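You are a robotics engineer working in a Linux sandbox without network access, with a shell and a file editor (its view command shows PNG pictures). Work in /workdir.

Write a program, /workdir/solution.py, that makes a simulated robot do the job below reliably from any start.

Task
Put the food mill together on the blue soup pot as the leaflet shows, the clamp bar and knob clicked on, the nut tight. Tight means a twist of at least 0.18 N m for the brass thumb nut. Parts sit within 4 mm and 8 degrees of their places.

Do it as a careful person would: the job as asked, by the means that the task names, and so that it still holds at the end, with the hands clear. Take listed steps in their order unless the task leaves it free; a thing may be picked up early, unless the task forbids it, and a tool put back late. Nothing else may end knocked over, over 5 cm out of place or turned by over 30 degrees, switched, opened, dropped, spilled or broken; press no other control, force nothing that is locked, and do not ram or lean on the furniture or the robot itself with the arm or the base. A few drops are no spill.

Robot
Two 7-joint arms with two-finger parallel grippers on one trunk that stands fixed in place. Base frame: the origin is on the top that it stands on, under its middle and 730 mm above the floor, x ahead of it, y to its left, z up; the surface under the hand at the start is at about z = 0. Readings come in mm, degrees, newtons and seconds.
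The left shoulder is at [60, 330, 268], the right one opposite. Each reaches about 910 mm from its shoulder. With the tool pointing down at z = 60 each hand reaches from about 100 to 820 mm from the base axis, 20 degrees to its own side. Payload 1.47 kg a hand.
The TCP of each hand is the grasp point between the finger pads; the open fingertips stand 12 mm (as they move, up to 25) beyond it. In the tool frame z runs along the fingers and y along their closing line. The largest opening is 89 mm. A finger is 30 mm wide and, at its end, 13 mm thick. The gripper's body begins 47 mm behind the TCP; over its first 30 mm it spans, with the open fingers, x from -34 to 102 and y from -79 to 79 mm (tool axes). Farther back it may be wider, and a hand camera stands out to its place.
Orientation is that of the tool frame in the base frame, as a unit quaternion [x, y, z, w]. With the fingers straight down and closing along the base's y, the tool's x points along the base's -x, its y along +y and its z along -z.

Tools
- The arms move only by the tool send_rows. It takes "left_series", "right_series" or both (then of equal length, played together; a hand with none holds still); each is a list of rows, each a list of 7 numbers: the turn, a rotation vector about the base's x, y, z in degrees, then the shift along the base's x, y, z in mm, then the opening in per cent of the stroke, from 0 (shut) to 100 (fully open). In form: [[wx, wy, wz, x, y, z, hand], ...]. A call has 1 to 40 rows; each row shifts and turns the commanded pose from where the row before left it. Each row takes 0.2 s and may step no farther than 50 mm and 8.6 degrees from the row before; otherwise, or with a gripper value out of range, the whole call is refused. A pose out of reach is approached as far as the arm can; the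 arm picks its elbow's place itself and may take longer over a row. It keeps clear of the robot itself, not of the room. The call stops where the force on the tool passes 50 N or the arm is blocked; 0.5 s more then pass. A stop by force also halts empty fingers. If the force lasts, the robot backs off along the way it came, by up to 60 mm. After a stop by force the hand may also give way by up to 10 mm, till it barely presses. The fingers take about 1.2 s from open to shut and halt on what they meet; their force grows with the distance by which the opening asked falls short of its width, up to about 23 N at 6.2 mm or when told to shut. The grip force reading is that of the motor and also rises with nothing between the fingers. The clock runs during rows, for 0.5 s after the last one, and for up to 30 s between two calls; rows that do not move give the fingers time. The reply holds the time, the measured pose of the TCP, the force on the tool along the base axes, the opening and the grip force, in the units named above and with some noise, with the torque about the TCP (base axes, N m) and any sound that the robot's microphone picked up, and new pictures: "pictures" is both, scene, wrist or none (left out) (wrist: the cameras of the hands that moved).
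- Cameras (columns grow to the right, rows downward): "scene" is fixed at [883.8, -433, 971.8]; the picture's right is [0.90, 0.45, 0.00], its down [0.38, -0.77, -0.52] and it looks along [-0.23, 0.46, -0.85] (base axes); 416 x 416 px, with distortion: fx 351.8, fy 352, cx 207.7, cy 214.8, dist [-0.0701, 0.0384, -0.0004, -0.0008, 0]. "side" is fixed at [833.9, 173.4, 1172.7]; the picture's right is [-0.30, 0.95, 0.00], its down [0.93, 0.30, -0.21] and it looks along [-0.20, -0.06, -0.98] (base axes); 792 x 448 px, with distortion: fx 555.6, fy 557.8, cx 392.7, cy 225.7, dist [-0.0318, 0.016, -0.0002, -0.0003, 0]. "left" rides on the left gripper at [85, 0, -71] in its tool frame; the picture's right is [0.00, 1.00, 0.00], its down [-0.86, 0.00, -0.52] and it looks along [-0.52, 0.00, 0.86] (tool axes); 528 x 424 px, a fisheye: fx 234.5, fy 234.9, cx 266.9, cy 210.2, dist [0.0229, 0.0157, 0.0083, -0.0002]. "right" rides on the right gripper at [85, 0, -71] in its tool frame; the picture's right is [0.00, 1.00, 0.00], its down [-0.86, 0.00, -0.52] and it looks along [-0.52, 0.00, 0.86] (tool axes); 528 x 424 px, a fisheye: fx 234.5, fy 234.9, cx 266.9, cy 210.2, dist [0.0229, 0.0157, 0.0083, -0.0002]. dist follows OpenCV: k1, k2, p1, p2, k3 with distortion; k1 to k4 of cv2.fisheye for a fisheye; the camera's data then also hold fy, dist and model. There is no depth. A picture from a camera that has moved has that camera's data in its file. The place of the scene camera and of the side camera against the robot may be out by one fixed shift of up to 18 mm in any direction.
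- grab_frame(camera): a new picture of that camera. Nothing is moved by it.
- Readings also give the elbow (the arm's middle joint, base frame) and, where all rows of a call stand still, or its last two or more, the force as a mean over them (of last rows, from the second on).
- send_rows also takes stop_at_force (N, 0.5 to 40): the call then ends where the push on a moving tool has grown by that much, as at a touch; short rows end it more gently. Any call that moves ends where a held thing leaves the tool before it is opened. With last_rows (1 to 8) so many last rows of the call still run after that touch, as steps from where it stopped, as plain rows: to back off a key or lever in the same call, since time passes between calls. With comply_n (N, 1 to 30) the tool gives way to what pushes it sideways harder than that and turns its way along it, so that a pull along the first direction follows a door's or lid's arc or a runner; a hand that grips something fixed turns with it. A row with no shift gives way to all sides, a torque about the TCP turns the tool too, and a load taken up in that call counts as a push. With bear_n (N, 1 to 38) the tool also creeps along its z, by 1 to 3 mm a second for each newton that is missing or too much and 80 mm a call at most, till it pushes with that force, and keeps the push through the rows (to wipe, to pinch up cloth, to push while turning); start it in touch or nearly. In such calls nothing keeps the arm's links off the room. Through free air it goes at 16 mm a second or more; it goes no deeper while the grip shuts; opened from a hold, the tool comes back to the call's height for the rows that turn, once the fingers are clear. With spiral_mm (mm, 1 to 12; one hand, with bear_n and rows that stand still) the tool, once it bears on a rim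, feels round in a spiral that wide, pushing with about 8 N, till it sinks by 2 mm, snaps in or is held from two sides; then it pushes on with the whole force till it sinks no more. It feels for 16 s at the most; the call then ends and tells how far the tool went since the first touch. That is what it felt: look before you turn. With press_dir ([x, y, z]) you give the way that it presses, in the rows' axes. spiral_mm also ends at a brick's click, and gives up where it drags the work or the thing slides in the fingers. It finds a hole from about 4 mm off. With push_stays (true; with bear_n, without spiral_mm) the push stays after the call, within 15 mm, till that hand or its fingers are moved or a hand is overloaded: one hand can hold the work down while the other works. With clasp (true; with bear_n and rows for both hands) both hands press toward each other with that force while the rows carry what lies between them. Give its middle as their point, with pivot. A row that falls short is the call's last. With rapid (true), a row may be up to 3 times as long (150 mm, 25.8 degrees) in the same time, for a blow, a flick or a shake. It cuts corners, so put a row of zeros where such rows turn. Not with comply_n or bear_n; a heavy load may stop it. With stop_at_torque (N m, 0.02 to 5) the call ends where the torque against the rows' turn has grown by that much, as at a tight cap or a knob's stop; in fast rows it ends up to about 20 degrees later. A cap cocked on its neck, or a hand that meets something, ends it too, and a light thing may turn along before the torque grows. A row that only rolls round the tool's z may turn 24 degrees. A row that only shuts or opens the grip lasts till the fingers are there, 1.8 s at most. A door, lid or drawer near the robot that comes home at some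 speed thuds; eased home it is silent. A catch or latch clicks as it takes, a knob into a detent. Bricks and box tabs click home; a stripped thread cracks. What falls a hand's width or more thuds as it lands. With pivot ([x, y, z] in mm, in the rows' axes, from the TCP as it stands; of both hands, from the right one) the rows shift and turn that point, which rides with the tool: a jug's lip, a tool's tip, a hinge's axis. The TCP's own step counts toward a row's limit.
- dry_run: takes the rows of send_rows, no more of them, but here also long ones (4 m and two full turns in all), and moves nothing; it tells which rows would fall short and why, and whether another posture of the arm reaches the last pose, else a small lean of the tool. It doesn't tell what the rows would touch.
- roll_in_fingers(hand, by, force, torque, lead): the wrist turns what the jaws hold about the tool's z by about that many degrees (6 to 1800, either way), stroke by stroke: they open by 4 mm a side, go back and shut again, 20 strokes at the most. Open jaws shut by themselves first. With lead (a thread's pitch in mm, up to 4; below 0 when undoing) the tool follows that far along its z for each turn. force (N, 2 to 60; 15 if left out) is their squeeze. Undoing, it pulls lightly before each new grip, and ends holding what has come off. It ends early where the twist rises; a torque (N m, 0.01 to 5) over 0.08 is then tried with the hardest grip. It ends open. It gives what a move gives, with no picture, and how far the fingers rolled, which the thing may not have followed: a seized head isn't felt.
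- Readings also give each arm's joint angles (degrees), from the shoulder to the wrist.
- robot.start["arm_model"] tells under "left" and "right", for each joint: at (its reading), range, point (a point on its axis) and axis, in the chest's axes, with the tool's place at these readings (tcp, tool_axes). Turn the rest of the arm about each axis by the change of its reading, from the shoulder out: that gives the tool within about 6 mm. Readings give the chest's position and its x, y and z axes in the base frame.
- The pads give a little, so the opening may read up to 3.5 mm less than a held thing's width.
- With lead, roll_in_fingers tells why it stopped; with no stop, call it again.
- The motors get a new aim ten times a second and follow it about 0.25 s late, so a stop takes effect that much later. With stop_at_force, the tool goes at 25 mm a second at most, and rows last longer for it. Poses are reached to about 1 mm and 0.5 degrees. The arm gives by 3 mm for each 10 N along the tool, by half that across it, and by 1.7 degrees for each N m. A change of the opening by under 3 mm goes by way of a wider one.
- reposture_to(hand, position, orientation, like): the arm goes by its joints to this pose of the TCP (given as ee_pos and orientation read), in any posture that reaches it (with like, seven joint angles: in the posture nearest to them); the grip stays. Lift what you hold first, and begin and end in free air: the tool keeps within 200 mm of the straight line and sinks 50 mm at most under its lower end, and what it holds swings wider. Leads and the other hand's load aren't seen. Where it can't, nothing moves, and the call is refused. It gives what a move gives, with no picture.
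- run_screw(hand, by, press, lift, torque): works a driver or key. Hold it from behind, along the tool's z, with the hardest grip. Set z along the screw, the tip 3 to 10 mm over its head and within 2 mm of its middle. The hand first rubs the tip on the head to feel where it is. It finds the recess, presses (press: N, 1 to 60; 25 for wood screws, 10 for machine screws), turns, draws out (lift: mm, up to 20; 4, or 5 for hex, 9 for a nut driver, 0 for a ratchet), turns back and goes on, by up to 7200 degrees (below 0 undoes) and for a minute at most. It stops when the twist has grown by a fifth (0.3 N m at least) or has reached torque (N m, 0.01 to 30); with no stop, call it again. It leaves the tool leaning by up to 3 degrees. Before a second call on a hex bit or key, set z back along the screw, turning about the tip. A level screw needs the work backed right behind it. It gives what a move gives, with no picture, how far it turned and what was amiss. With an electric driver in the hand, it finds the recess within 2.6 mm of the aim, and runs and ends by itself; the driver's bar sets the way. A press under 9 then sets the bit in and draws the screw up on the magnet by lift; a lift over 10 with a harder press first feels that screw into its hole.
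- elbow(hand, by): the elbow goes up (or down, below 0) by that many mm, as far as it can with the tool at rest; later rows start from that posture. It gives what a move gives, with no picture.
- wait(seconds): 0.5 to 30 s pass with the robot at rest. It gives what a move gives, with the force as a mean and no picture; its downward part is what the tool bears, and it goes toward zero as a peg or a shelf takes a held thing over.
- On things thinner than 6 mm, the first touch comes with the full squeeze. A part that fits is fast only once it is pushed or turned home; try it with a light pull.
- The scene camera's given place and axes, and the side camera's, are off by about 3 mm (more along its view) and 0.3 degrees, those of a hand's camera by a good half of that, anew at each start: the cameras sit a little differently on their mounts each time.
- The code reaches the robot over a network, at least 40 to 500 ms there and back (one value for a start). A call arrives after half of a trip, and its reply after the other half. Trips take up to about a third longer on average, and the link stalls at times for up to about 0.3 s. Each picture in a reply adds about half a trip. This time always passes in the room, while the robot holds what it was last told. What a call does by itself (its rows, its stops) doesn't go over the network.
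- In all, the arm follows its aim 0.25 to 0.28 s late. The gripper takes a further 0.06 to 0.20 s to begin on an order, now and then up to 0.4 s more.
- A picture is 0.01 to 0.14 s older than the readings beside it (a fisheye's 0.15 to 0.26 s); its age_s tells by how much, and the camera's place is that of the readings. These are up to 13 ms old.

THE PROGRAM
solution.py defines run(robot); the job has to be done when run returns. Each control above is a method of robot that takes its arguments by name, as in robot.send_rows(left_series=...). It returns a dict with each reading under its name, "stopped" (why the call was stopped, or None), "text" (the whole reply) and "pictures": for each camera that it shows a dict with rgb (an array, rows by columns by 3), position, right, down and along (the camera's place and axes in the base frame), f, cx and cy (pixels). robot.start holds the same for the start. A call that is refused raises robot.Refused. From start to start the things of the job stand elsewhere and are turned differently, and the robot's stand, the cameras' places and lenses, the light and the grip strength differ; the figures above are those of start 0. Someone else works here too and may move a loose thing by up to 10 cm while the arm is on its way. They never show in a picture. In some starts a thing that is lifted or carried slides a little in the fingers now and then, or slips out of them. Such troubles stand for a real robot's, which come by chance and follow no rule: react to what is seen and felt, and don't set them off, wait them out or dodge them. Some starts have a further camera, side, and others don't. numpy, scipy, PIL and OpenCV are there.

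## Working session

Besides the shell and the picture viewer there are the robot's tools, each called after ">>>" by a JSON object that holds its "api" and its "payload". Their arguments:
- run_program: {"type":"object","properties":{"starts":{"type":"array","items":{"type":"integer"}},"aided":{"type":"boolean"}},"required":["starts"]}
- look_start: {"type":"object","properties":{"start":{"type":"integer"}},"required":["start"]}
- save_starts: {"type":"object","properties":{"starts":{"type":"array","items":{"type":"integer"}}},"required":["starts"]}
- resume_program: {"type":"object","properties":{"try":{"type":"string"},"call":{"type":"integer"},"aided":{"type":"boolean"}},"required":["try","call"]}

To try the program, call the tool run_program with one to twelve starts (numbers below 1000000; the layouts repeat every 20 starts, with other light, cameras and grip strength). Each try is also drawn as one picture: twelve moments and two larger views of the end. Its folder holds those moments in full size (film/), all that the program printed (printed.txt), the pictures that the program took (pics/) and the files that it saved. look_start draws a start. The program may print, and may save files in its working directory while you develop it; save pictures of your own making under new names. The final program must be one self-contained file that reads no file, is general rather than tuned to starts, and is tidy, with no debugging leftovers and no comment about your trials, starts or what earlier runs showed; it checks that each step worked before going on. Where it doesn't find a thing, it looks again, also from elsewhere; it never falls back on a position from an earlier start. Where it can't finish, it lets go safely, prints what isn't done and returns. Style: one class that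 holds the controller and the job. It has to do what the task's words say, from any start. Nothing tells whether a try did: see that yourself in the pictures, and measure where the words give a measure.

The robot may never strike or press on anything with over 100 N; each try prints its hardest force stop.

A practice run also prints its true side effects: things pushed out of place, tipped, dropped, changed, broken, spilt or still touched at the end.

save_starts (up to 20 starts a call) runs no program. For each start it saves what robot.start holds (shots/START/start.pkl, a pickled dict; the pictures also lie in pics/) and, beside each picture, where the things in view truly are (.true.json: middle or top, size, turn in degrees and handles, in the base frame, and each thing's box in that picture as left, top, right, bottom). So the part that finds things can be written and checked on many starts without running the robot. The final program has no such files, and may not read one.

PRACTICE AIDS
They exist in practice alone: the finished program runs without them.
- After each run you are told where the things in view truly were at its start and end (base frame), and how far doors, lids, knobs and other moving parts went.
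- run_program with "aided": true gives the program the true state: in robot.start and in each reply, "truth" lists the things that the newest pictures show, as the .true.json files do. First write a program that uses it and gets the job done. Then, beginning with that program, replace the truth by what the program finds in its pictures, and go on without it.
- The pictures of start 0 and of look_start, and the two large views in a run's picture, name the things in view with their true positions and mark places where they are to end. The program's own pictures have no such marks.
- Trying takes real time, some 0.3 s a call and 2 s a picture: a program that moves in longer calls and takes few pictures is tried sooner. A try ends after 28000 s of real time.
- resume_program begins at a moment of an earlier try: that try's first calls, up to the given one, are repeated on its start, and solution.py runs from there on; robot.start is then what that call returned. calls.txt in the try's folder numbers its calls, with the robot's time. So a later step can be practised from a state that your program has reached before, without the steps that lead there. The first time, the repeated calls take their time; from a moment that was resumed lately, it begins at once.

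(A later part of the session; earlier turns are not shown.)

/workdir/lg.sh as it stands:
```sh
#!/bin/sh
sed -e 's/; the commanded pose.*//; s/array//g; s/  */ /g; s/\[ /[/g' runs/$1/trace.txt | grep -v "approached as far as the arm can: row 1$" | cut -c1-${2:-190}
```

```bash
cd /workdir && cat src/c_vision.py
```

```text
# --------------------------------------------------------------------------------------- vision

CHANNELS = np.array([[1 / 3, 1 / 3, 1 / 3], [1.2, -1.2, 0], [0.8, 0.8, -1.6]], np.float32)
SPAN = 280


def slopes_of(rgb):
    """The gradients of brightness and colour along columns and rows, as shares of the brightness."""
    smooth = cv2.GaussianBlur(rgb, (0, 0), 0.6) @ CHANNELS.T
    scale = 1 / (cv2.GaussianBlur(smooth[..., 0], (0, 0), 2.0) + 40)[..., None]
    return [cv2.Scharr(smooth, cv2.CV_32F, *order) * scale / 32 for order in ((1, 0), (0, 1))]


def chroma_of(rgb):
    logs = np.log(cv2.GaussianBlur(rgb, (0, 0), 0.8) + 6)
    return logs[..., :2] - logs[..., 1:]


def make_view(picture, tool, mount, gap=None):
    """A hand camera's picture with its pose, its gradients, and the posed solids that cover part of it."""
    rgb, camera = picture["rgb"].astype(np.float32), tool @ mount
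    covers = [] if gap is None else [(solid(boxes=finger_boxes(gap, 1), step=50), tool)]
    return SimpleNamespace(rgb=rgb, slopes=slopes_of(rgb), tool=tool, camera=camera, eye=camera[:3, 3], covers=covers,
                           k=picture["dist"], focal=np.array([picture["f"], picture["fy"]]),
                           centre=np.array([picture["cx"], picture["cy"]]) - 0.5, overhead=None)


def find_mount(pictures):
    """How a hand's camera sits on its tool, from pictures of the open fingers."""
    views = [make_view(picture, shift(), MOUNT) for picture in pictures]
    offset, _ = fit_edges(finger_outline(), shift(), views, (3, 3, 3, 0.1, 0.1, 0.15), (10, 4, 2, 2))
    return inverse(offset) @ MOUNT


def counter_chroma(views):
    """The counter's colour as the camera of these views renders it."""
    grid = np.stack(np.meshgrid(np.arange(280, 660, 8.0), np.arange(-450, 450, 8.0), 0), axis=-1).reshape(-1, 3)
    seen = np.vstack([sample(chroma_of(view.rgb), project(view, grid))[in_sight(view, grid)] for view in views])
    chroma = np.median(seen[seen.sum(axis=1) < np.percentile(seen.sum(axis=1), 20) + 0.2], axis=0)
    for _ in range(8):
        chroma = np.average(seen, axis=0, weights=np.exp(-((seen - chroma) ** 2).sum(axis=1) / 0.04 ** 2) + 1e-12)
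    return chroma


def add_colours(view, counter):
    """Give a view its maps of red, brass, grey, wood and fine texture."""
    warm, yellow = np.moveaxis(chroma_of(view.rgb) - counter.astype(np.float32), -1, 0)
    red = np.clip((warm - 0.45) / 0.3, 0, 1)
    brass = np.clip((yellow - 1.2 * warm - 0.2) / 0.25, 0, 1)
    grey = np.clip((-yellow - 0.015) / 0.05, 0, 1) * (1 - red)
    wood = np.clip((warm + yellow - 0.15) / 0.15, 0, 1) * (1 - red) * (1 - brass)
    gx, gy = (slope[..., 0] for slope in view.slopes)
    xx, xy, yy = (cv2.GaussianBlur(product, (0, 0), 2.5) for product in (gx * gx, gx * gy, gy * gy))
    weaker = np.sqrt(np.maximum(xx + yy - np.hypot(xx - yy, 2 * xy), 0) / 2)
    busy = np.clip((weaker - 0.01) / 0.025, 0, 1) * (1 - red) * (1 - brass) * (1 - wood)
    view.colours = np.dstack([red, brass, grey, wood, busy])
    return view


def project(view, points):
    """The pixels of points in a fisheye view."""
    p = (points - view.eye) @ view.camera[:3, :3]
    radius = np.hypot(p[..., 0], p[..., 1]) + 1e-9
    angle = np.arctan2(radius, p[..., 2])
    square, k = angle * angle, view.k
    bent = angle * (1 + square * (k[0] + square * (k[1] + square * (k[2] + square * k[3]))))
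    return p[..., :2] * (bent / radius)[..., None] * view.focal + view.centre


def sample(image, pixels):
    """The image's values at an array of pixels with two or three dimensions."""
    flat = pixels.reshape(len(pixels), -1, 2).astype(np.float32)
    values = cv2.remap(image, flat, None, cv2.INTER_LINEAR)
    return values.reshape(pixels.shape[:-1] + image.shape[2:])


def in_sight(view, points, others=()):
    """Which of the points lie in the picture, hidden by neither the view's covers nor the others."""
    pixels = project(view, points)
    seen = (np.linalg.norm(pixels - view.centre, axis=1) < 258) & (pixels[:, 1] > 4) & (pixels[:, 1] < 335)
    rays = unit(points - view.eye)
    for model, pose in [*view.covers, *others]:
        towards = carry(pose, model.middle) - view.eye
        near = seen & (towards @ towards - (rays @ towards) ** 2 < model.radius ** 2 + 4)
        if near.any():
            back = inverse(pose)
            seen[near] = ~hidden(model, carry(back, points[near]), carry(back, view.eye))
    return seen


def edge_evidence(model, pose, view, reach, others, pivot):
    """For each visible edge point: how it moves with a shift and a turn, and the edges found across it."""
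    points, tangents = visible_edges(model, carry(inverse(pose), view.eye))
    points, tangents = carry(pose, points), tangents @ pose[:3, :3].T
    seen = in_sight(view, points, others)
    if not seen.any():
        return None
    points, tangents = points[seen], tangents[seen]
    offsets = np.arange(-2 * reach - 1, 2 * reach + 1.5) / 2
    pixels = project(view, points)
    by_axis = (project(view, points[:, None] + 0.1 * np.eye(3)) - pixels[:, None]) * 10
    along = np.einsum("na,nap->np", tangents, by_axis)
    share = np.minimum(np.linalg.norm(along, axis=1) * model.step / 2, 1)
    across = unit(along) @ np.array([[0.0, 1.0], [-1.0, 0.0]])
    motion = np.einsum("nap,np->na", by_axis, across)
    jacobian = np.c_[motion, np.cross(points - pivot, motion) * np.pi / 180]
    probes = pixels[:, None] + offsets[:, None] * across[:, None]
    gx, gy = (sample(slope, probes) for slope in view.slopes)
    square = ((gx * across[:, :1, None] + gy * across[:, 1:, None]) ** 2).sum(axis=2)
    strength = np.sqrt(square) * (square / ((gx * gx + gy * gy).sum(axis=2) + 1e-12)) ** 2
    left, here, right = np.sqrt(square[:, :-2]), np.sqrt(square[:, 1:-1]), np.sqrt(square[:, 2:])
    peak = (here > left) & (here >= right)
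    places = offsets[1:-1] + peak * 0.25 * (right - left) / np.maximum(2 * here - left - right, 1e-9)
    strength = strength[:, 1:-1] ** 1.5
    return jacobian, places, peak * strength / (strength + 0.025 ** 1.5), share


def fit_together(things, views, spread, reaches=(8, 4, 2), others=(), frame=None):
    """Move posed models as one body onto the views' edges.

    spread: how far they may be off along and about the frame's axes (the base's, at the first thing's middle).
    Gives the motion and the share of their edges that the pictures bear out.
    """
    frame = shift(*carry(things[0][1], things[0][0].middle)) if frame is None else frame
    axes = np.kron(np.eye(2), frame[:3, :3])
    prior = axes @ np.diag(1 / np.square(spread)) @ axes.T
    motion, total, score = np.eye(4), np.zeros(6), 0.0
    for reach in reaches:
        pivot = carry(motion, frame[:3, 3])
        moved = [(model, motion @ pose) for model, pose in things]
        found = [edge_evidence(*thing, view, reach, [*others, *moved[:i], *moved[i + 1:]], pivot)
                 for i, thing in enumerate(moved) for view in views]
        if not any(found):
            return motion, 0.0
        jacobian, places, strength, share = (np.concatenate(item) for item in zip(*filter(None, found)))
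        change = np.zeros(6)
        for width in np.geomspace(reach / 2, max(reach / 5, 0.6), 8):
            belief = strength * np.exp(-0.5 * ((places - (jacobian @ change)[:, None]) / width) ** 2)
            mass = belief.sum(axis=1) + 1e-9
            weighted = jacobian.T * (share * mass / (mass + 0.25)) / (6 * width ** 2 + 2)
            change = np.linalg.solve(weighted @ jacobian + prior,
                                     weighted @ ((belief * places).sum(axis=1) / mass) - prior @ total)
        near = strength * np.exp(-0.5 * ((places - (jacobian @ change)[:, None]) / 0.8) ** 2)
        score = float(near.max(axis=1) @ share / (share.sum() + 5))
        motion = shift(*(pivot + change[:3])) @ turn(change[3:]) @ shift(*-pivot) @ motion
        total += change
    return motion, score


def fit_edges(model, pose, views, spread, reaches=(8, 4, 2), others=(), frame=None):
    motion, score = fit_together([(model, pose)], views, spread, reaches, others, frame)
    return motion @ pose, score


def thinned(points, most):
    return points[np.linspace(0, len(points) - 1, min(most, len(points))).astype(int)]


def colour_share(model, pose, views, others=()):
    """How much of the model's patch shows its colour."""
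    if model.colour is None:
        return 1.0
    patch = carry(pose, thinned(model.patch, 200))
    values = np.concatenate([sample(view.colours, project(view, patch))[in_sight(view, patch, others), model.colour - RED]
                             for view in views])
    return float(values.sum() / (len(values) + 10))


def overhead(view):
    """A view's edges in six directions and its colours, as a camera that looks straight down would see them."""
    if view.overhead is None:
        offsets = np.arange(-SPAN, SPAN + 1) / view.focal[0]
        rays = np.stack(np.meshgrid(offsets, offsets, -1.0, indexing="ij"), axis=-1)[:, :, 0]
        pixels = project(view, view.eye + rays)
        gy, gx = slopes_of(sample(view.rgb, pixels))
        xx, xy, yy = ((a * b).sum(axis=2) for a, b in ((gx, gx), (gx, gy), (gy, gy)))
        edges = []
        for angle in np.radians(range(0, 180, 30)):
            square = np.maximum(xx * math.sin(angle) ** 2 - xy * math.sin(2 * angle) + yy * math.cos(angle) ** 2, 0)
            strength = square * (square / (xx + yy + 1e-12)) ** 6
            edges.append(strength / (strength + 0.02 ** 2))
        maps = np.dstack([*edges, sample(view.colours, pixels)])
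        view.overhead = (maps * 255).astype(np.uint8), rays[::5, ::5]
    return view.overhead


def layer_maker(views, xs, ys, floor, others, free):
    """Gives a function from a height to the views' mean overhead maps on the free part of a level grid that high."""
    mask = free(np.stack(np.meshgrid(xs, ys, 0, indexing="ij"), axis=-1).reshape(-1, 3)).reshape(len(xs), len(ys))
    sources = []
    for view in views:
        maps, rays = overhead(view)
        drop = view.eye[2] - floor
        seen = in_sight(view, view.eye + rays.reshape(-1, 3) * drop, others).reshape(rays.shape[:2])
        weight = cv2.resize((seen / (rays * rays).sum(axis=2) ** 2).astype(np.float32), maps.shape[:2]) / drop
        size = int((xs[1] - xs[0]) * view.focal[0] / drop) + 1 | 1
        edges = cv2.dilate(maps[..., :RED].copy(), np.ones((size, size), np.uint8))
        sources.append((view, weight, np.moveaxis(np.dstack([edges, maps[..., RED:]]), -1, 0)))

    @functools.cache
    def layer(z):
        total, mass = np.zeros((BUSY + 1, len(xs), len(ys)), np.float32), np.full((len(xs), len(ys)), 2e-4, np.float32)
        for view, weight, maps in sources:
            scale = view.focal[0] / max(view.eye[2] - z, 1)
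            rows, columns = (np.rint((axis - at) * scale + SPAN).astype(int) for axis, at in zip((xs, ys), view.eye))
            i, j = (slice(*np.searchsorted(index, (0, 2 * SPAN))) for index in (rows, columns))
            part = weight[rows[i]][:, columns[j]]
            total[:, i, j] += maps[:, rows[i]][:, :, columns[j]] * part
            mass[i, j] += part
        return (total * mask / mass).astype(np.uint8)
    return layer


def marks(model, rest):
    """A model lying on z = 0 about the z axis: its pose, and its edges and colour as rows of x, y, z, channel."""
    skin = carry(rest, model.skin)
    pose = shift(*-carry(rest, model.middle)[:2], -skin[:, 2].min()) @ rest
    points, tangents = visible_edges(model, carry(inverse(pose), (1, 1, 400)))
    tangents = tangents @ pose[:3, :3].T
    edges = np.c_[carry(pose, points), np.rint(np.arctan2(tangents[:, 1], tangents[:, 0]) * 6 / np.pi) % 6]
    groups = [thinned(edges[(np.abs(tangents[:, 2]) < 0.9) & (edges[:, 2] < 110)], 50)]
    if model.colour is not None:
        groups.append(np.insert(carry(pose, thinned(model.patch, 24)), 3, model.colour, axis=1))
    return pose, groups


def guesses(model, views, window, floor, others, count, free=lambda points: np.ones(len(points), bool)):
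    """The poses, with their middles in a window ((x, x), (y, y)), that match the views best at a rough look."""
    cell, rim = max(3.0, model.step), int(model.radius / max(3.0, model.step)) + 2
    xs, ys = (np.arange(low - rim * cell, high + rim * cell, cell) for low, high in window)
    layer = layer_maker(views, xs, ys, floor, others, free)
    rows, columns, found = len(xs) - 2 * rim, len(ys) - 2 * rim, []
    for rest in model.rests:
        pose, groups = marks(model, rest)
        score = np.ones((rows, columns), np.float32)
        for group in groups:
            total = np.zeros((rows, columns), np.uint16)
            for i, j, z, channel in np.rint(group / (cell, cell, 4, 1)).astype(int) + (rim, rim, 0, 0):
                total += layer(floor + 4 * z)[channel, i:i + rows, j:j + columns]
            score *= total / np.float32(255 * len(group)) + np.float32(0.1)
        for _ in range(3):
            i, j = np.unravel_index(score.argmax(), score.shape)
            found.append((score[i, j], shift(xs[i + rim], ys[j + rim], floor) @ pose))
            score[max(i - 8, 0):i + 9, max(j - 8, 0):j + 9] = 0
    chosen = []
    for _, pose in sorted(found, key=lambda item: -item[0]):
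        close = [other for other in chosen if np.linalg.norm(carry(pose - other, model.middle)) < 40]
        if len(close) < count / 2 and len(chosen) < count and all(misfit(model, pose, other) > 1 for other in close):
            chosen.append(pose)
    return chosen


def misfit(model, a, b):
    """How far two poses of a model differ, in steps that an edge fit can bridge."""
    return max(np.linalg.norm(carry(a - b, model.middle)) / 8, askew(a, b) / 20)


def best_views(model, pose, views, others, count=3):
    """The views that show most of a model, and largest."""
    skin = carry(pose, thinned(model.skin, 60))
    worth = [in_sight(view, skin, others).mean() ** 2 / np.linalg.norm(skin[0] - view.eye) for view in views]
    return [views[i] for i in np.argsort(worth)[::-1][:count] if worth[i] > 0.15 * max(worth)]


def refine(model, poses, views, spread, others=(), plausible=lambda pose: True):
    """Fit each of the poses; gives the best plausible one and its score."""
    best = None, 0.0
    for pose in poses:
        useful = best_views(model, pose, views, others, 3 if model.radius < 150 else 8)
        if useful:
            pose, score = fit_edges(model, pose, useful, spread, (6, 4, 2, 2), others)
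            share = colour_share(model, pose, useful, others)
            score *= min(1, 0.15 + share * (2.5 if model.colour == GREY else 1.4))
            best = (pose, score) if score > best[1] and plausible(pose) else best
    return best
```

```bash
cd /workdir && ./lg.sh 023_start16 170 | tail -50; cat t32.py; ls runs | tail -30
```

```text
298s #128 measure paddle True [0.51, 0.5, 0.51] [502.8 55.4 75.7] y-91.7 t0.7 [err [0.5 0.5 0. ] y-90 t0]
314s #136 lower True [503.4 55.2 115.9] y-179.9 t0.6 aim [503.3 55.5 119. ] y-180.0 t0.7
323s #142 track True [0.4] [0. 0. 0.] [err [-0.2 -0.6 -0.8] y-94 t0]
323s #142 SITS spring True [0.47, 0.38] [503. 55.3 107.4] y180.0 t2.3 off [-0.1 0.1 0.4] [err [-0.4 0.1 -1.6] y-114 t0]
323s #142 >> The spring is on.
332s #147 steer right 3 [36. -16. -21. 119. -6. 77. -50.] -> [13. -15. -1. 119. -0. 77. -55.]
346s #154 search bar 0.72 [609.3 276.1 3.1] y150.1 t3.2 [err [0.1 0.8 -1.8] y-30 t3]
346s #154 APPROACH bar left final=True cost 5.6 w26.6 gap 42.6 grip [-0. 0. 33.4] pitch 0 goalyaw 179 j [28 29 -23 103 9 52 -28]
360s #161 grip True moved(tool) [0.4 -0.7 2. ] [0.2 0.3 -0.1] [0.78, 0.78, 0.79, 0.78] gap 26.3 [err [-0.3 0.1 -2.2] y-30 t3]
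360s #161 pick_up True gap 26.3
370s #166 grip True moved(tool) [0.2 0.1 0.2] [-0.3 0.8 0.1] [0.77, 0.77, 0.77, 0.75] gap 26.3 [err [-0.5 -0.3 -2.4] y-1 t1]
370s #166 track True [0.4] [0. 0. 0.] [err [-0.2 -0.6 -0.8] y-94 t0]
370s #166 measure paddle True [0.51, 0.5, 0.51] [503.1 56. 75.2] y-99.3 t0.2 [err [0.3 1.1 -0.4] y-90 t0]
387s #176 ! heard: snap
387s #176 guarded False left [-0.4 -0.2 3.4] F [-0.6, 0.9, -1.1] part [502.3 54.3 129. ] y179.5 t0.4
387s #176 lower True [502.3 54.3 129. ] y179.5 t0.4 aim [502.5 54.7 129.7] y179.5 t0.0
396s #182 track True [0.38] [0. 0. 0.] [err [-0.2 -0.6 -0.8] y-94 t0]
396s #182 SITS bar True [0.68, 0.68] [502.7 54.6 129.8] y179.6 t0.7 off [-0.6 -1.5 -0.7] [err [-0.3 0.5 -2. ] y0 t0]
396s #182 >> The bar is on.
407s #187 steer left 3 [41. -17. -28. 121. -8. 74. -35.] -> [15. -14. -5. 121. -1. 74. -41.]
421s #195 search crank 0.51 [722.5 -3.2 -1.9] y-94.8 t6.0 [err [0.6 -0.7 -0.8] y-95 t0]
421s #195 APPROACH crank right final=True cost 13.3 w7.6 gap 23.6 grip [62. 0. 27.4] pitch 0 goalyaw -99 j [21 49 2 72 -2 52 -63]
438s #202 grip True moved(tool) [0.2 -1.1 2. ] [-1.8 2.1 -1.5] [0.53, 0.54, 0.48, 0.47] gap 7.7 [err [-0.3 -0.3 -1.9] y-93 t6]
438s #202 pick_up True gap 7.7
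448s #207 grip True moved(tool) [0.2 -0.1 -0.2] [0.5 1.1 -0.2] [0.56, 0.56, 0.55, 0.45] gap 7.7 [err [-0.5 -0.7 -2.4] y-99 t2]
448s #207 track True [0.58] [0. 0. 0.] [err [-0.2 -0.6 -0.8] y-94 t0]
448s #207 measure paddle True [0.56, 0.57, 0.56] [503. 54.5 75.4] y-90.3 t0.4 [err [0.3 -0.2 -0.2] y-90 t0]
460s #213 guarded False left [1.1 -0.6 1.1] F [0.0, -0.4, 0.8] part [504.4 54.4 161.3] y-90.3 t0.4
460s #213 lower True [504.4 54.4 161.3] y-90.3 t0.4 aim [503.5 54.9 164. ] y-90.3 t0.4
471s #219 track True [0.49] [0. 0. 0.] [err [-0.2 -0.6 -0.8] y-94 t0]
471s #219 SITS crank True [0.49, 0.49] [503.3 54.7 164.1] y-90.1 t4.0 off [-0.3 0.1 0.1] [err [-0.5 -0.5 -1.1] y-90 t4]
471s #219 >> The crank is on.
484s #225 search nut 0.59 [364.5 139.8 -2.2] y-0.1 t0.0 [err [-1.5 -0.2 -2.4] y-140 t0]
484s #225 APPROACH nut right final=True cost 7.8 w26.6 gap 42.6 grip [-0. 0. 26.4] pitch 0 goalyaw -105 j [58 24 -1 104 0 52 44]
495s #229 MOVED nut [366.0, 140.0, 8.0] [411.0, 97.0, 8.0] 0
502s #233 pick_up False gap 42.7
517s #239 search nut 0.63 [411.9 94.7 -2.8] y0.0 t0.0 [err [0.9 -2.3 -3. ] y-145 t0]
571s #250 survey (0,)
571s #250 track True [0.47] [0. 0. 0.] [err [-0.2 -0.6 -0.8] y-94 t0]
571s #250 search knob 0.45 [543. -451.3 -2. ] y0.1 t4.6 [err [-0.1 -1.8 -2.1] y-141 t0]
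571s #250 search nut 0.71 [412.2 97.3 12.5] y88.7 t27.3 [err [1.9 3.8 11.4] y-145 t0]
616s #259 search nut 0.69 [412.1 96.6 6. ] y0.0 t0.0 [err [1.2 -0.4 5.8] y-145 t0]
665s #269 survey (0,)
665s #269 track True [0.33] [0. 0. 0.] [err [-0.2 -0.6 -0.8] y-94 t0]
665s #269 search knob 0.45 [542.6 -451.6 -1.6] y0.1 t5.0 [err [-0.4 -2. -1.7] y-141 t0]
665s #269 search nut 0.58 [415.4 98.3 12.2] y131.8 t27.1 [err [3. 4.6 11.2] y-145 t0]
708s #276 search nut 0.67 [411.9 94.1 -2.2] y0.0 t0.0 [err [0.9 -2.9 -2.4] y-145 t0]
708s #276 >> Stopped: there is no way to grasp the nut. Not done: putting the nut on, putting the knob on, tightening the nut, setting the mill true.
748s #281 steer right 2 [37. -26. -20. 125. -14. 79. -73.] -> [21. -24. -7. 125. -8. 78. -78.]
750s #282 END ['pot', 'hopper', 'disc', 'paddle', 'spring', 'bar', 'crank'] cpu 372 elbow-wall 289 j1 -8.8 steps 15
from dev import *
s=int(sys.argv[1]); name=sys.argv[2]; hy=float(sys.argv[3])
J=FoodMillJob(Fake(s)); J.counter,J.fixtures,P=pickle.load(open(f'worlds/{s}.pkl','rb')); setup(J)
J.poses={'pot':P['pot']}; J.built=['pot']
for n in PARTS:
    if n==name: break
    J.poses[n]=J.seat(n,hy if n=='hopper' else J.yaws(n)[0]); J.built.append(n)
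print(P['pot'][:3,3])
H=J.heights
for r in (110,125,140):
    row=[]
    for b in range(0,360,45):
        J.poses[name]=level(carry(P['pot'],turn(Z*b)[:3,0]*r))
        J.poses[name][2,3]=terrain(J.fixtures)[cells(J.poses[name][None,:3,3])][0]
        res='--'; t0=time.time()
        if J.poses[name][2,3]<10:
          for sh in (0,4,8):
            k=sh+1
            J.heights=lambda *w: cv2.erode(H(*w),cv2.getStructuringElement(cv2.MORPH_ELLIPSE,(k,k)))
            pl=J.plan(name)
            if pl: res=f"s{sh}p{angle_between(pl.grip[:3,2],-Z):.0f}{'' if pl.final else 'R'}"; break
          else: res='NONE'
        row.append(f'{b}:{res}({time.time()-t0:.0f})')
    print(r,' '.join(row),flush=True)
012_start9
013_start0
014_start0
015_start0
016_start3
017_start0
017_start3
017_start4
017_start8
018_start1
018_start18
018_start2
018_start5
019_start10
019_start2
019_start6
019_start7
020_start7
021_start7
022_start19
022_start2
022_start6
022_start7
023_start11
023_start12
023_start13
023_start14
023_start15
023_start16
023_start17
```

```bash
cd /workdir && ./lg.sh 023_start12 170 | tail -60; cat t37.py t38.py
```

```text
1114s #442 measure knob False [0.21] [451.9 -5.2 170.9] y-53.3 t0.0 [err [5.9 -1.2 0.8] y30 t0]
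1120s #444 steer left 1 [14. 4. 23. 107. -2. 69. 77.] -> [14. 4. 23. 107. -2. 69. 77.]
1124s #446 steer left 1 [12. 4. 24. 106. -2. 70. 37.] -> [12. 4. 24. 106. -2. 70. 37.]
1127s #448 steer left 1 [11. 4. 24. 105. -2. 71. -3.] -> [11. 4. 24. 105. -2. 71. -3.]
1131s #450 steer left 1 [9. 4. 25. 104. -2. 72. -43.] -> [9. 4. 25. 104. -2. 72. -43.]
1134s #452 steer left 1 [8. 4. 25. 103. -2. 73. -83.] -> [8. 4. 25. 103. -2. 73. -82.]
1139s #455 steer left 1 [6. 4. 26. 103. -2. 73. -106.] -> [6. 4. 26. 103. -2. 73. -106.]
1143s #457 steer left 1 [8. 2. 25. 106. -1. 73. -69.] -> [8. 2. 25. 106. -1. 73. -69.]
1146s #459 steer left 1 [9. -1. 25. 108. 0. 72. -31.] -> [8. -1. 25. 108. 0. 72. -31.]
1151s #462 steer left 1 [9. -2. 25. 110. 1. 72. -1.] -> [9. -2. 25. 110. 1. 72. -1.]
1155s #464 steer left 1 [9. -0. 26. 108. 0. 72. 38.] -> [9. 0. 26. 108. 0. 72. 38.]
1158s #466 steer left 1 [10. 2. 26. 105. -1. 73. 78.] -> [10. 2. 26. 105. -1. 73. 78.]
1161s #468 track True [0.5] [0. 0. 0.] [err [0.5 -0.8 -0.7] y91 t0]
1161s #468 measure bar True [0.74] [466.7 53.5 132.7] y162.1 t0.1 [err [-0.4 0.5 0.9] y162 t0]
1161s #468 measure crank True [0.57, 0.57, 0.51] [467. 54.5 166.6] y-109.7 t0.1 [err [-0.2 -0. 1.4] y-110 t0]
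1161s #468 measure knob True [0.32] [447.7 -3.6 171.2] y-53.3 t0.1 [err [1.7 0.4 1.2] y30 t0]
1161s #468 INSPECT [-1. -0.2 -0. ] 4.8 true [-2. 0.] nut [-1. 0.] [-18.0, -113.0, -110.0]
1165s #469 steer left 1 [12. 4. 26. 103. -2. 73. 109.] -> [12. 4. 26. 103. -2. 73. 109.]
1184s #479 steer left 1 [11. 3. 24. 108. -1. 69. 110.] -> [11. 3. 24. 108. -1. 69. 110.]
1187s #481 steer left 1 [10. 3. 24. 108. -1. 69. 78.] -> [10. 3. 24. 108. -2. 69. 78.]
1191s #483 steer left 1 [9. 4. 25. 108. -2. 69. 38.] -> [9. 4. 25. 108. -2. 69. 38.]
1194s #485 steer left 1 [8. 4. 26. 107. -2. 69. -2.] -> [8. 4. 26. 107. -2. 69. -2.]
1199s #488 steer left 2 [7. 4. 26. 108. -2. 69. -42.] -> [15. 4. 18. 108. -1. 69. -42.]
1202s #490 steer left 1 [14. 5. 19. 107. -2. 68. -83.] -> [14. 5. 19. 107. -2. 68. -82.]
1207s #493 steer left 1 [13. 5. 20. 107. -2. 68. -107.] -> [13. 5. 20. 107. -2. 68. -107.]
1222s #501 track True [0.5] [0. 0. 0.] [err [0.5 -0.8 -0.7] y91 t0]
1222s #501 measure bar True [0.71] [467.1 53.3 131.6] y162.1 t0.2 [err [0.1 0.3 -0.2] y162 t0]
1222s #501 measure crank True [0.53, 0.39, 0.53] [466.7 54.1 165.7] y-110.2 t0.1 [err [0.3 -0.3 0.5] y-111 t0]
1222s #501 measure knob False [0.13] [452.6 -5.1 170.8] y-48.5 t0.1 [err [7.6 -1.1 0.8] y30 t0]
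1232s #505 steer left 1 [13. 4. 21. 105. -2. 71. -3.] -> [13. 4. 21. 105. -2. 71. -3.]
1236s #507 steer left 1 [12. 4. 22. 104. -2. 72. -43.] -> [12. 4. 22. 104. -2. 72. -43.]
1239s #509 steer left 1 [10. 4. 23. 103. -2. 73. -83.] -> [10. 4. 23. 103. -2. 73. -82.]
1244s #512 steer left 1 [9. 4. 23. 103. -2. 73. -106.] -> [9. 4. 23. 103. -2. 73. -106.]
1248s #514 steer left 1 [10. 2. 22. 105. -1. 73. -69.] -> [10. 2. 22. 105. -1. 73. -69.]
1252s #516 steer left 1 [11. -1. 22. 108. 0. 72. -30.] -> [11. -1. 22. 108. 0. 72. -31.]
1256s #519 steer left 1 [11. -2. 23. 110. 1. 72. -1.] -> [11. -2. 23. 110. 1. 72. -1.]
1260s #521 steer left 1 [12. 0. 24. 107. -0. 73. 39.] -> [12. 0. 24. 107. -0. 73. 38.]
1264s #523 steer left 1 [13. 2. 24. 105. -1. 73. 78.] -> [13. 2. 24. 105. -1. 73. 78.]
1267s #525 track True [0.5] [0. 0. 0.] [err [0.5 -0.8 -0.7] y91 t0]
1267s #525 measure bar True [0.74] [466.4 53.4 132.5] y162.1 t0.1 [err [-0.6 0.5 0.7] y162 t0]
1267s #525 measure crank True [0.57, 0.57, 0.51] [466.6 54. 166.5] y-110.2 t0.1 [err [0.2 -0.4 1.4] y-111 t0]
1267s #525 measure knob False [0.14] [452.3 -5. 171.2] y-48.4 t0.0 [err [7.3 -1. 1.1] y30 t0]
1272s #527 steer left 1 [13. 4. 24. 102. -2. 74. 77.] -> [13. 4. 24. 102. -2. 74. 77.]
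1276s #529 steer left 1 [12. 4. 24. 101. -2. 75. 37.] -> [12. 4. 24. 101. -2. 75. 37.]
1279s #531 steer left 1 [10. 4. 25. 100. -2. 76. -3.] -> [10. 4. 25. 100. -2. 76. -3.]
1283s #533 steer left 1 [9. 4. 26. 99. -2. 77. -42.] -> [9. 4. 25. 100. -2. 77. -42.]
1286s #535 steer left 1 [7. 4. 26. 99. -2. 78. -83.] -> [7. 4. 26. 99. -2. 78. -83.]
1291s #538 steer left 1 [6. 4. 26. 98. -2. 78. -107.] -> [6. 4. 26. 98. -2. 78. -107.]
1294s #540 steer left 1 [8. 2. 25. 101. -1. 78. -69.] -> [7. 2. 25. 101. -1. 78. -69.]
1298s #542 steer left 1 [8. -1. 25. 104. 0. 77. -31.] -> [8. -1. 25. 104. 0. 77. -31.]
1303s #545 steer left 1 [8. -3. 26. 106. 1. 77. -1.] -> [8. -3. 26. 106. 1. 77. -1.]
1307s #547 steer left 1 [8. -0. 27. 103. 0. 78. 39.] -> [8. -0. 27. 103. 0. 78. 38.]
1310s #549 steer left 1 [10. 2. 27. 101. -1. 77. 78.] -> [10. 2. 27. 101. -1. 77. 78.]
1313s #551 track True [0.52] [0. 0. 0.] [err [0.5 -0.8 -0.7] y91 t0]
1313s #551 measure bar True [0.78] [466.9 53.5 132.5] y162.1 t0.1 [err [-0.1 0.5 0.6] y162 t0]
1313s #551 measure crank True [0.57, 0.57, 0.5] [466.6 54. 166.8] y-110.1 t0.1 [err [0.2 -0.4 1.6] y-111 t0]
1313s #551 measure knob False [0.15] [452.5 -4.9 171.2] y-48.5 t0.1 [err [7.5 -0.9 1.2] y30 t0]
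1313s #551 >> Stopped: the finished mill can't be made out. Not done: setting the mill true.
1318s #553 steer left 2 [12. 5. 27. 98. -2. 79. 110.] -> [25. 4. 13. 98. -1. 79. 109.]
1328s #558 END ['pot', 'hopper', 'disc', 'paddle', 'spring', 'bar', 'crank', 'nut', 'knob'] cpu 177 elbow-wall 263 j1 6.1 steps 81
from dev import *
for run in sys.argv[1:]:
    D=L(run,'log'); out=[]; last=None
    for l in D['looks']:
        t=l['truth']
        if 'crank' in l['built']:
            r=(t['hopper']['yaw'],t['paddle']['yaw'],t['crank']['yaw'],t['nut']['centre'][2])
            if r!=last: out.append(f"#{l['call']} h{r[0]:.0f} p{wrap(r[1]-r[0]+90):+.0f} c-p{wrap(r[2]-r[1]):+.0f} z{r[3]:.0f}")
            last=r
    print(run,' | '.join(out))
from dev import *
for run in sys.argv[1:]:
    D=L(run,'log'); out=[]; last=None
    for l in D['looks']:
        t=l['truth']
        if 'nut' in l['built'] and t['nut']['centre'][2]<189:
            r=(t['paddle']['yaw'],t['nut']['yaw'])
            if r!=last: out.append(f"#{l['call']} p{r[0]:.0f} n-p{wrap(r[1]-r[0]):+.0f}")
            last=r
    print(run,' | '.join(out))
```

```bash
cd /workdir && python3 t37.py 022_start2 022_start6 022_start7 022_start19 023_start11 023_start12 023_start13 023_start14 023_start15 023_start17; python3 t38.py 022_start2 022_start6 022_start7 022_start19 023_start11 023_start12 023_start13 023_start14 023_start15 023_start17; ./lg.sh 023_start17 | grep -A30 HOLD | grep -v steer | head -60
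```

```text
022_start2 #231 h-165 p+0 c-p+0 z14 | #233 h-165 p+0 c-p+0 z8 | #273 h-165 p+0 c-p+0 z32 | #278 h-165 p+0 c-p+0 z221 | #280 h-165 p+0 c-p+0 z222 | #290 h-165 p+0 c-p+0 z193 | #309 h-165 p-1 c-p+0 z193 | #324 h-165 p-2 c-p+0 z191 | #339 h-165 p-2 c-p+0 z190 | #354 h-165 p-4 c-p+1 z188 | #369 h-167 p-7 c-p+3 z188 | #383 h-167 p-12 c-p+8 z188 | #398 h-167 p-11 c-p+7 z187 | #450 h-167 p-2 c-p+7 z187
022_start6 #227 h-151 p+1 c-p+0 z8 | #237 h-151 p+1 c-p+0 z34 | #240 h-151 p+1 c-p+0 z221 | #250 h-151 p+1 c-p+0 z194 | #284 h-151 p+1 c-p+0 z192 | #307 h-151 p+0 c-p+0 z190 | #321 h-151 p-2 c-p+0 z188 | #325 h-151 p-3 c-p+1 z188 | #335 h-152 p-8 c-p+6 z188 | #349 h-154 p-10 c-p+8 z188 | #367 h-154 p-10 c-p+8 z187 | #398 h-154 p-10 c-p+7 z188 | #406 h-154 p-9 c-p+7 z187 | #438 h-153 p-6 c-p+7 z187
022_start7 #280 h30 p-1 c-p+0 z17 | #289 h30 p-1 c-p+0 z42 | #293 h30 p-1 c-p+0 z223 | #295 h30 p-1 c-p+0 z221 | #303 h30 p-1 c-p+0 z194 | #319 h30 p-1 c-p+0 z193 | #330 h30 p-2 c-p+1 z192 | #334 h30 p-2 c-p+1 z191 | #345 h30 p-2 c-p+0 z190 | #360 h30 p-5 c-p+2 z188 | #374 h28 p-5 c-p+2 z188 | #389 h26 p-8 c-p+3 z188 | #403 h26 p-8 c-p+3 z187 | #454 h26 p-1 c-p+3 z187
022_start19 #235 h-165 p+0 c-p+0 z8 | #244 h-165 p+0 c-p+0 z33 | #247 h-165 p+0 c-p+0 z221 | #259 h-165 p+0 c-p+0 z193 | #287 h-165 p+0 c-p+0 z191 | #302 h-165 p+0 c-p+0 z189 | #317 h-165 p-3 c-p+0 z188 | #331 h-166 p-5 c-p+2 z188 | #345 h-168 p-6 c-p+2 z188 | #361 h-168 p-6 c-p+2 z187 | #418 h-167 p+2 c-p+2 z187
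023_start11 #262 h-15 p-1 c-p+0 z8 | #272 h-15 p-1 c-p+0 z32 | #276 h-15 p-1 c-p+0 z8 | #331 h-15 p-1 c-p+0 z33 | #334 h-15 p-1 c-p+0 z220 | #336 h-15 p-1 c-p+0 z219 | #344 h-15 p-1 c-p+0 z193 | #355 h-15 p+0 c-p+0 z193 | #370 h-15 p+0 c-p+0 z191 | #386 h-15 p+0 c-p+0 z190 | #401 h-17 p-8 c-p+5 z188 | #405 h-17 p-8 c-p+6 z188 | #415 h-17 p-11 c-p+8 z188 | #419 h-17 p-10 c-p+7 z188 | #455 h-17 p-10 c-p+8 z187 | #492 h-16 p-5 c-p+7 z187
023_start12 #238 h-15 p+0 c-p+0 z17 | #247 h-15 p+0 c-p+0 z42 | #250 h-15 p+0 c-p+0 z221 | #260 h-15 p+0 c-p+0 z194 | #292 h-15 p-1 c-p+0 z192 | #307 h-15 p-1 c-p+0 z190 | #324 h-16 p-4 c-p+1 z188 | #340 h-18 p-5 c-p+2 z188 | #355 h-18 p-7 c-p+4 z188 | #372 h-18 p-7 c-p+4 z187 | #394 h-18 p-7 c-p+3 z187 | #429 h-18 p-5 c-p+3 z187 | #492 h-18 p-6 c-p+3 z187
023_start13 #230 h16 p+2 c-p+0 z8 | #239 h16 p+2 c-p+0 z32 | #242 h16 p+2 c-p+0 z221 | #252 h16 p+2 c-p+0 z193 | #280 h16 p+1 c-p+0 z191 | #295 h16 p+1 c-p+0 z189 | #319 h14 p-4 c-p+2 z188 | #340 h15 p-6 c-p+2 z188 | #360 h15 p-4 c-p+2 z187 | #383 h15 p-4 c-p+3 z187 | #412 h15 p+0 c-p+2 z187
023_start14 #228 h17 p+2 c-p+0 z8 | #237 h17 p+2 c-p+0 z34 | #241 h17 p+2 c-p+0 z221 | #251 h17 p+2 c-p+0 z193 | #266 h17 p+1 c-p+0 z193 | #281 h17 p+0 c-p+0 z191 | #296 h17 p+0 c-p+0 z190 | #311 h17 p-3 c-p+3 z188 | #326 h16 p-5 c-p+4 z188 | #330 h16 p-4 c-p+3 z188 | #340 h16 p-5 c-p+4 z188 | #354 h16 p-5 c-p+4 z187 | #415 h17 p-1 c-p+4 z187
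023_start15 #220 h151 p-1 c-p+0 z8 | #229 h151 p-1 c-p+0 z33 | #232 h151 p-1 c-p+0 z220 | #242 h151 p-1 c-p+0 z193 | #277 h151 p-2 c-p+0 z192 | #292 h151 p-2 c-p+0 z190 | #307 h151 p-4 c-p+1 z188 | #321 h151 p-5 c-p+2 z188 | #335 h150 p-5 c-p+3 z188 | #339 h151 p-6 c-p+3 z188 | #351 h151 p-6 c-p+3 z187 | #406 h151 p+3 c-p+2 z187 | #430 h151 p+3 c-p+3 z187 | #469 h151 p+3 c-p+2 z187
023_start17 #227 h165 p+0 c-p+0 z8 | #237 h165 p+0 c-p+0 z32 | #240 h165 p+0 c-p+0 z222 | #242 h165 p+0 c-p+0 z221 | #250 h165 p+1 c-p+0 z193 | #268 h165 p-1 c-p-1 z193 | #283 h165 p-3 c-p+1 z191 | #298 h165 p-4 c-p+1 z190 | #313 h165 p-6 c-p+2 z188 | #327 h161 p-12 c-p+8 z188 | #331 h161 p-11 c-p+7 z188 | #341 h161 p-13 c-p+9 z188 | #354 h161 p-12 c-p+8 z187 | #376 h161 p-12 c-p+7 z187 | #417 h162 p-6 c-p+8 z187
022_start2 #354 p101 n-p-177 | #369 p96 n-p+148 | #383 p91 n-p+147 | #398 p92 n-p+146 | #450 p101 n-p+147
022_start6 #321 p117 n-p-25 | #325 p116 n-p-24 | #335 p110 n-p-56 | #349 p106 n-p-59 | #353 p106 n-p-58 | #398 p106 n-p-59 | #406 p107 n-p-59 | #438 p111 n-p-58
022_start7 #360 p-65 n-p-70 | #374 p-67 n-p-139 | #389 p-72 n-p-138 | #454 p-65 n-p-138
022_start19 #317 p102 n-p-14 | #331 p99 n-p-37 | #345 p96 n-p-39 | #418 p105 n-p-39
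023_start11 #401 p-115 n-p+74 | #415 p-118 n-p+73 | #419 p-117 n-p+73 | #492 p-111 n-p+73
023_start12 #324 p-110 n-p+61 | #340 p-113 n-p+46 | #355 p-115 n-p+47 | #394 p-115 n-p+46 | #429 p-113 n-p+46 | #492 p-114 n-p+47
023_start13 #319 p-80 n-p+157 | #340 p-81 n-p+160 | #360 p-79 n-p+160 | #412 p-75 n-p+160
023_start14 #311 p-76 n-p+160 | #326 p-79 n-p+99 | #330 p-78 n-p+98 | #340 p-79 n-p+99 | #415 p-74 n-p+99
023_start15 #307 p57 n-p-126 | #321 p56 n-p-145 | #335 p55 n-p-145 | #406 p64 n-p-146 | #430 p64 n-p-145
023_start17 #313 p69 n-p+176 | #317 p69 n-p+175 | #327 p59 n-p+167 | #331 p60 n-p+166 | #341 p58 n-p+166 | #354 p59 n-p+165 | #417 p66 n-p+166
538s #263 HOLD True left 6.0 gap 8.1 [19. 44. -12. 85. 82. 90. 51.]
555s #272 track True [0.51] [0. 0. 0.] [err [-0.6 -0.1 -0.7] y6 t0]
555s #272 measure nut True [0.65] [584.2 -74.8 185.1] y165.3 t0.8 [err [0.1 0.2 -0.1] y-121 t0]
617s #279 turn_nut 720 None holder F [0.1, -0.3, 0.5]
631s #287 track True [0.5] [0. 0. 0.] [err [-0.6 -0.1 -0.7] y6 t0]
631s #287 measure nut True [0.66] [584.4 -74.9 183.6] y165.3 t0.9 [err [0.2 0.2 0.4] y-118 t0]
694s #294 turn_nut 720 None holder F [-0.1, -0.2, -0.3]
708s #302 track True [0.51] [0. 0. 0.] [err [-0.6 -0.1 -0.7] y6 t0]
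708s #302 measure nut True [0.63] [583.7 -74.7 181.6] y165.3 t0.8 [err [0.6 0.3 -0.6] y-115 t0]
769s #309 turn_nut 720 None holder F [0.1, -0.5, 3.9]
782s #317 track True [0.5] [0. 0. 0.] [err [-0.6 -0.1 -0.7] y6 t0]
782s #317 measure nut True [0.67] [583.3 -74. 180.2] y165.3 t1.2 [err [0.2 0.1 -0. ] y-116 t1]
806s #324 turn_nut 720 12.0 holder F [0.9, 0.1, 4.8]
818s #331 track True [0.49] [0. 0. 0.] [err [-0.6 -0.1 -0.7] y6 t0]
818s #331 measure nut True [0.64] [579.3 -72.4 179.7] y162.1 t1.3 [err [0.2 -0.3 -0.5] y-134 t1]
842s #338 turn_nut 720 11.0 holder F [1.1, -0.4, 4.5]
854s #345 track True [0.51] [0. 0. 0.] [err [-0.6 -0.1 -0.7] y6 t0]
854s #345 measure nut True [0.66] [578.9 -72. 179.6] y162.0 t1.2 [err [-0.2 0.1 -0.6] y-136 t1]
854s #345 measure crank True [0.51, 0.44, 0.51] [578.8 -72.2 165.2] y66.6 t0.2 [err [-0.2 -0.3 0. ] y67 t2]
859s #347 >> The nut is tight.
877s #356 search knob 0.76 [683.3 50.7 -1.6] y0.0 t0.0 [err [-0.7 -1.3 -1.6] y-106 t0]
877s #356 APPROACH knob left final=True cost 5.5 w25.6 gap 41.6 grip [0. 0. 29.5] pitch 0 goalyaw 45 j [42 57 -32 61 28 69 85]
890s #363 grip True moved(tool) [0.4 0.8 0.7] [0.1 0.5 0.3] [0.67, 0.64, 0.53, 0.65] gap 26.2 [err [-0.8 -0.5 -1.1] y-107 t0]
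890s #363 pick_up True gap 26.2
900s #368 grip True moved(tool) [0.4 0.2 -0.2] [-0.1 0.2 0.1] [0.66, 0.65, 0.54, 0.65] gap 26.2 [err [-0.2 -0.7 -1. ] y-103 t1]
900s #368 track True [0.55] [0. 0. 0.] [err [-0.6 -0.1 -0.7] y6 t0]
900s #368 measure crank True [0.52, 0.18, 0.25] [579.1 -74.5 165.2] y66.5 t0.0 [err [-0.9 0.3 0.1] y67 t0]
908s #372 ! heard: snap
908s #372 guarded False left [0.4 0. 3.7] F [-0.2, 0.5, 0.3] part [604.2 -17.6 169. ] y45.0 t0.0
908s #372 lower True [604.2 -17.6 169. ] y45.0 t0.0 aim [603.8 -17.6 169.3] y45.0 t0.0
918s #378 track True [0.53] [0. 0. 0.] [err [-0.6 -0.1 -0.7] y6 t0]
```

```bash
cd /workdir && ls runs/023_start17; grep -rh "twist" runs/*/printed.txt runs/*/trace.txt runs/*/calls.txt 2>/dev/null | cut -c1-260 | sed 's/^[0-9]*s #[0-9]* *//' | sort | uniq -c | sort -rn | head -20; grep -n "roll_in" runs/023_start17/calls.txt; cat runs/023_start17/printed.txt
```

```text
calls.txt
film
film.png
log.pkl
pics
printed.txt
solution.py
trace.txt
     10 ! stopped: the twist at the wrist rose to the torque asked for
277:277 614.1 s roll_in_fingers
292:292 691.3 s roll_in_fingers
307:307 766.0 s roll_in_fingers
322:322 802.8 s roll_in_fingers
336:336 838.7 s roll_in_fingers
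The nut is tight.
The food mill is put together.
```

```bash
cd /workdir && for r in 022_start2 022_start6 022_start7 022_start19 023_start11 023_start12 023_start13 023_start14 023_start15 023_start17; do echo == $r; ./lg.sh $r | grep -E "INSPECT|The nut is tight"; ./lg.sh $r | sed -n '/knob is on/,$p' | grep guarded;  done
```

```text
== 022_start2
910s #389 >> The nut is tight.
994s #434 INSPECT [2.1 -0.5 -0. ] 6.5 true [3. -1.] nut [2. 0.] [-167.0, 92.0, 99.0]
1036s #458 INSPECT [1.4 -0.7 -0. ] -1.5 true [2. -1.] nut [1. -1.] [-167.0, 101.0, 108.0]
== 022_start6
892s #355 >> The nut is tight.
1020s #423 INSPECT [1.7 3.2 -0. ] 5.0 true [3. 4.] nut [2. 4.] [-154.0, 107.0, 114.0]
1063s #446 INSPECT [-0.8 0.7 -0. ] 1.7 true [0. 1.] nut [-1. 0.] [-153.0, 111.0, 118.0]
== 022_start7
872s #395 >> The nut is tight.
941s #439 INSPECT [-2.1 -1.9 -0. ] 7.4 true [-3. -2.] nut [-2. -2.] [26.0, -72.0, -69.0]
982s #463 INSPECT [-0.2 -0. -0. ] 0.9 true [0. 0.] nut [1. 0.] [26.0, -65.0, -62.0]
== 022_start19
822s #351 >> The nut is tight.
911s #403 INSPECT [1.6 2. -0. ] 6.1 true [2. 2.] nut [2. 3.] [-168.0, 96.0, 98.0]
953s #426 INSPECT [-1.1 0.2 -0. ] -1.8 true [-1. 1.] nut [-2. 0.] [-167.0, 105.0, 107.0]
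== 023_start11
1078s #421 >> The nut is tight.
1190s #476 INSPECT [-3.6 -1.6 -0. ] 5.2 true [-4. -2.] nut [-3. -2.] [-17.0, -117.0, -109.0]
1236s #500 INSPECT [0.1 -0.1 -0. ] 0.5 true [0. 0.] nut [0. 0.] [-16.0, -111.0, -104.0]
== 023_start12
958s #361 >> The nut is tight.
1054s #410 INSPECT [-2.8 0.6 -0. ] 6.4 true [-4. 1.] nut [-4. 1.] [-18.0, -115.0, -112.0]
1161s #468 INSPECT [-1. -0.2 -0. ] 4.8 true [-2. 0.] nut [-1. 0.] [-18.0, -113.0, -110.0]
== 023_start13
769s #346 >> The nut is tight.
859s #397 INSPECT [-1.7 -2.8 -0. ] 3.9 true [-2. -3.] nut [-2. -3.] [15.0, -79.0, -76.0]
897s #420 INSPECT [0.2 -0.5 -0. ] 0.9 true [0. 0.] nut [1. 0.] [15.0, -75.0, -73.0]
== 023_start14
798s #346 >> The nut is tight.
882s #400 INSPECT [-2.2 -2.8 -0. ] 4.3 true [-2. -3.] nut [-2. -4.] [16.0, -79.0, -75.0]
920s #423 INSPECT [-0.9 0.9 -0. ] 0.7 true [-1. 0.] nut [0. 0.] [17.0, -74.0, -70.0]
== 023_start15
841s #341 >> The nut is tight.
931s #390 INSPECT [1.4 -1.2 -0. ] 5.3 true [3. -1.] nut [3. -1.] [151.0, 55.0, 58.0]
974s #414 INSPECT [-0.2 0.2 -0. ] -3.1 true [1. 0.] nut [0. 0.] [151.0, 64.0, 66.0]
1043s #453 INSPECT [-0. 0.2 -0. ] -3.3 true [1. 0.] nut [1. 0.] [151.0, 64.0, 67.0]
1085s #477 INSPECT [0.3 -0.9 -0. ] -3.1 true [1. -1.] nut [1. -1.] [151.0, 64.0, 66.0]
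1127s #501 INSPECT [0. -0.5 -0. ] -3.3 true [1. 0.] nut [0. 0.] [151.0, 64.0, 66.0]
== 023_start17
859s #347 >> The nut is tight.
958s #402 INSPECT [2.4 -1.5 -0. ] 7.6 true [4. -1.] nut [3. 0.] [161.0, 59.0, 66.0]
1003s #425 INSPECT [-1.3 -0.4 -0. ] 0.9 true [0. 0.] nut [0. 0.] [162.0, 66.0, 74.0]
```

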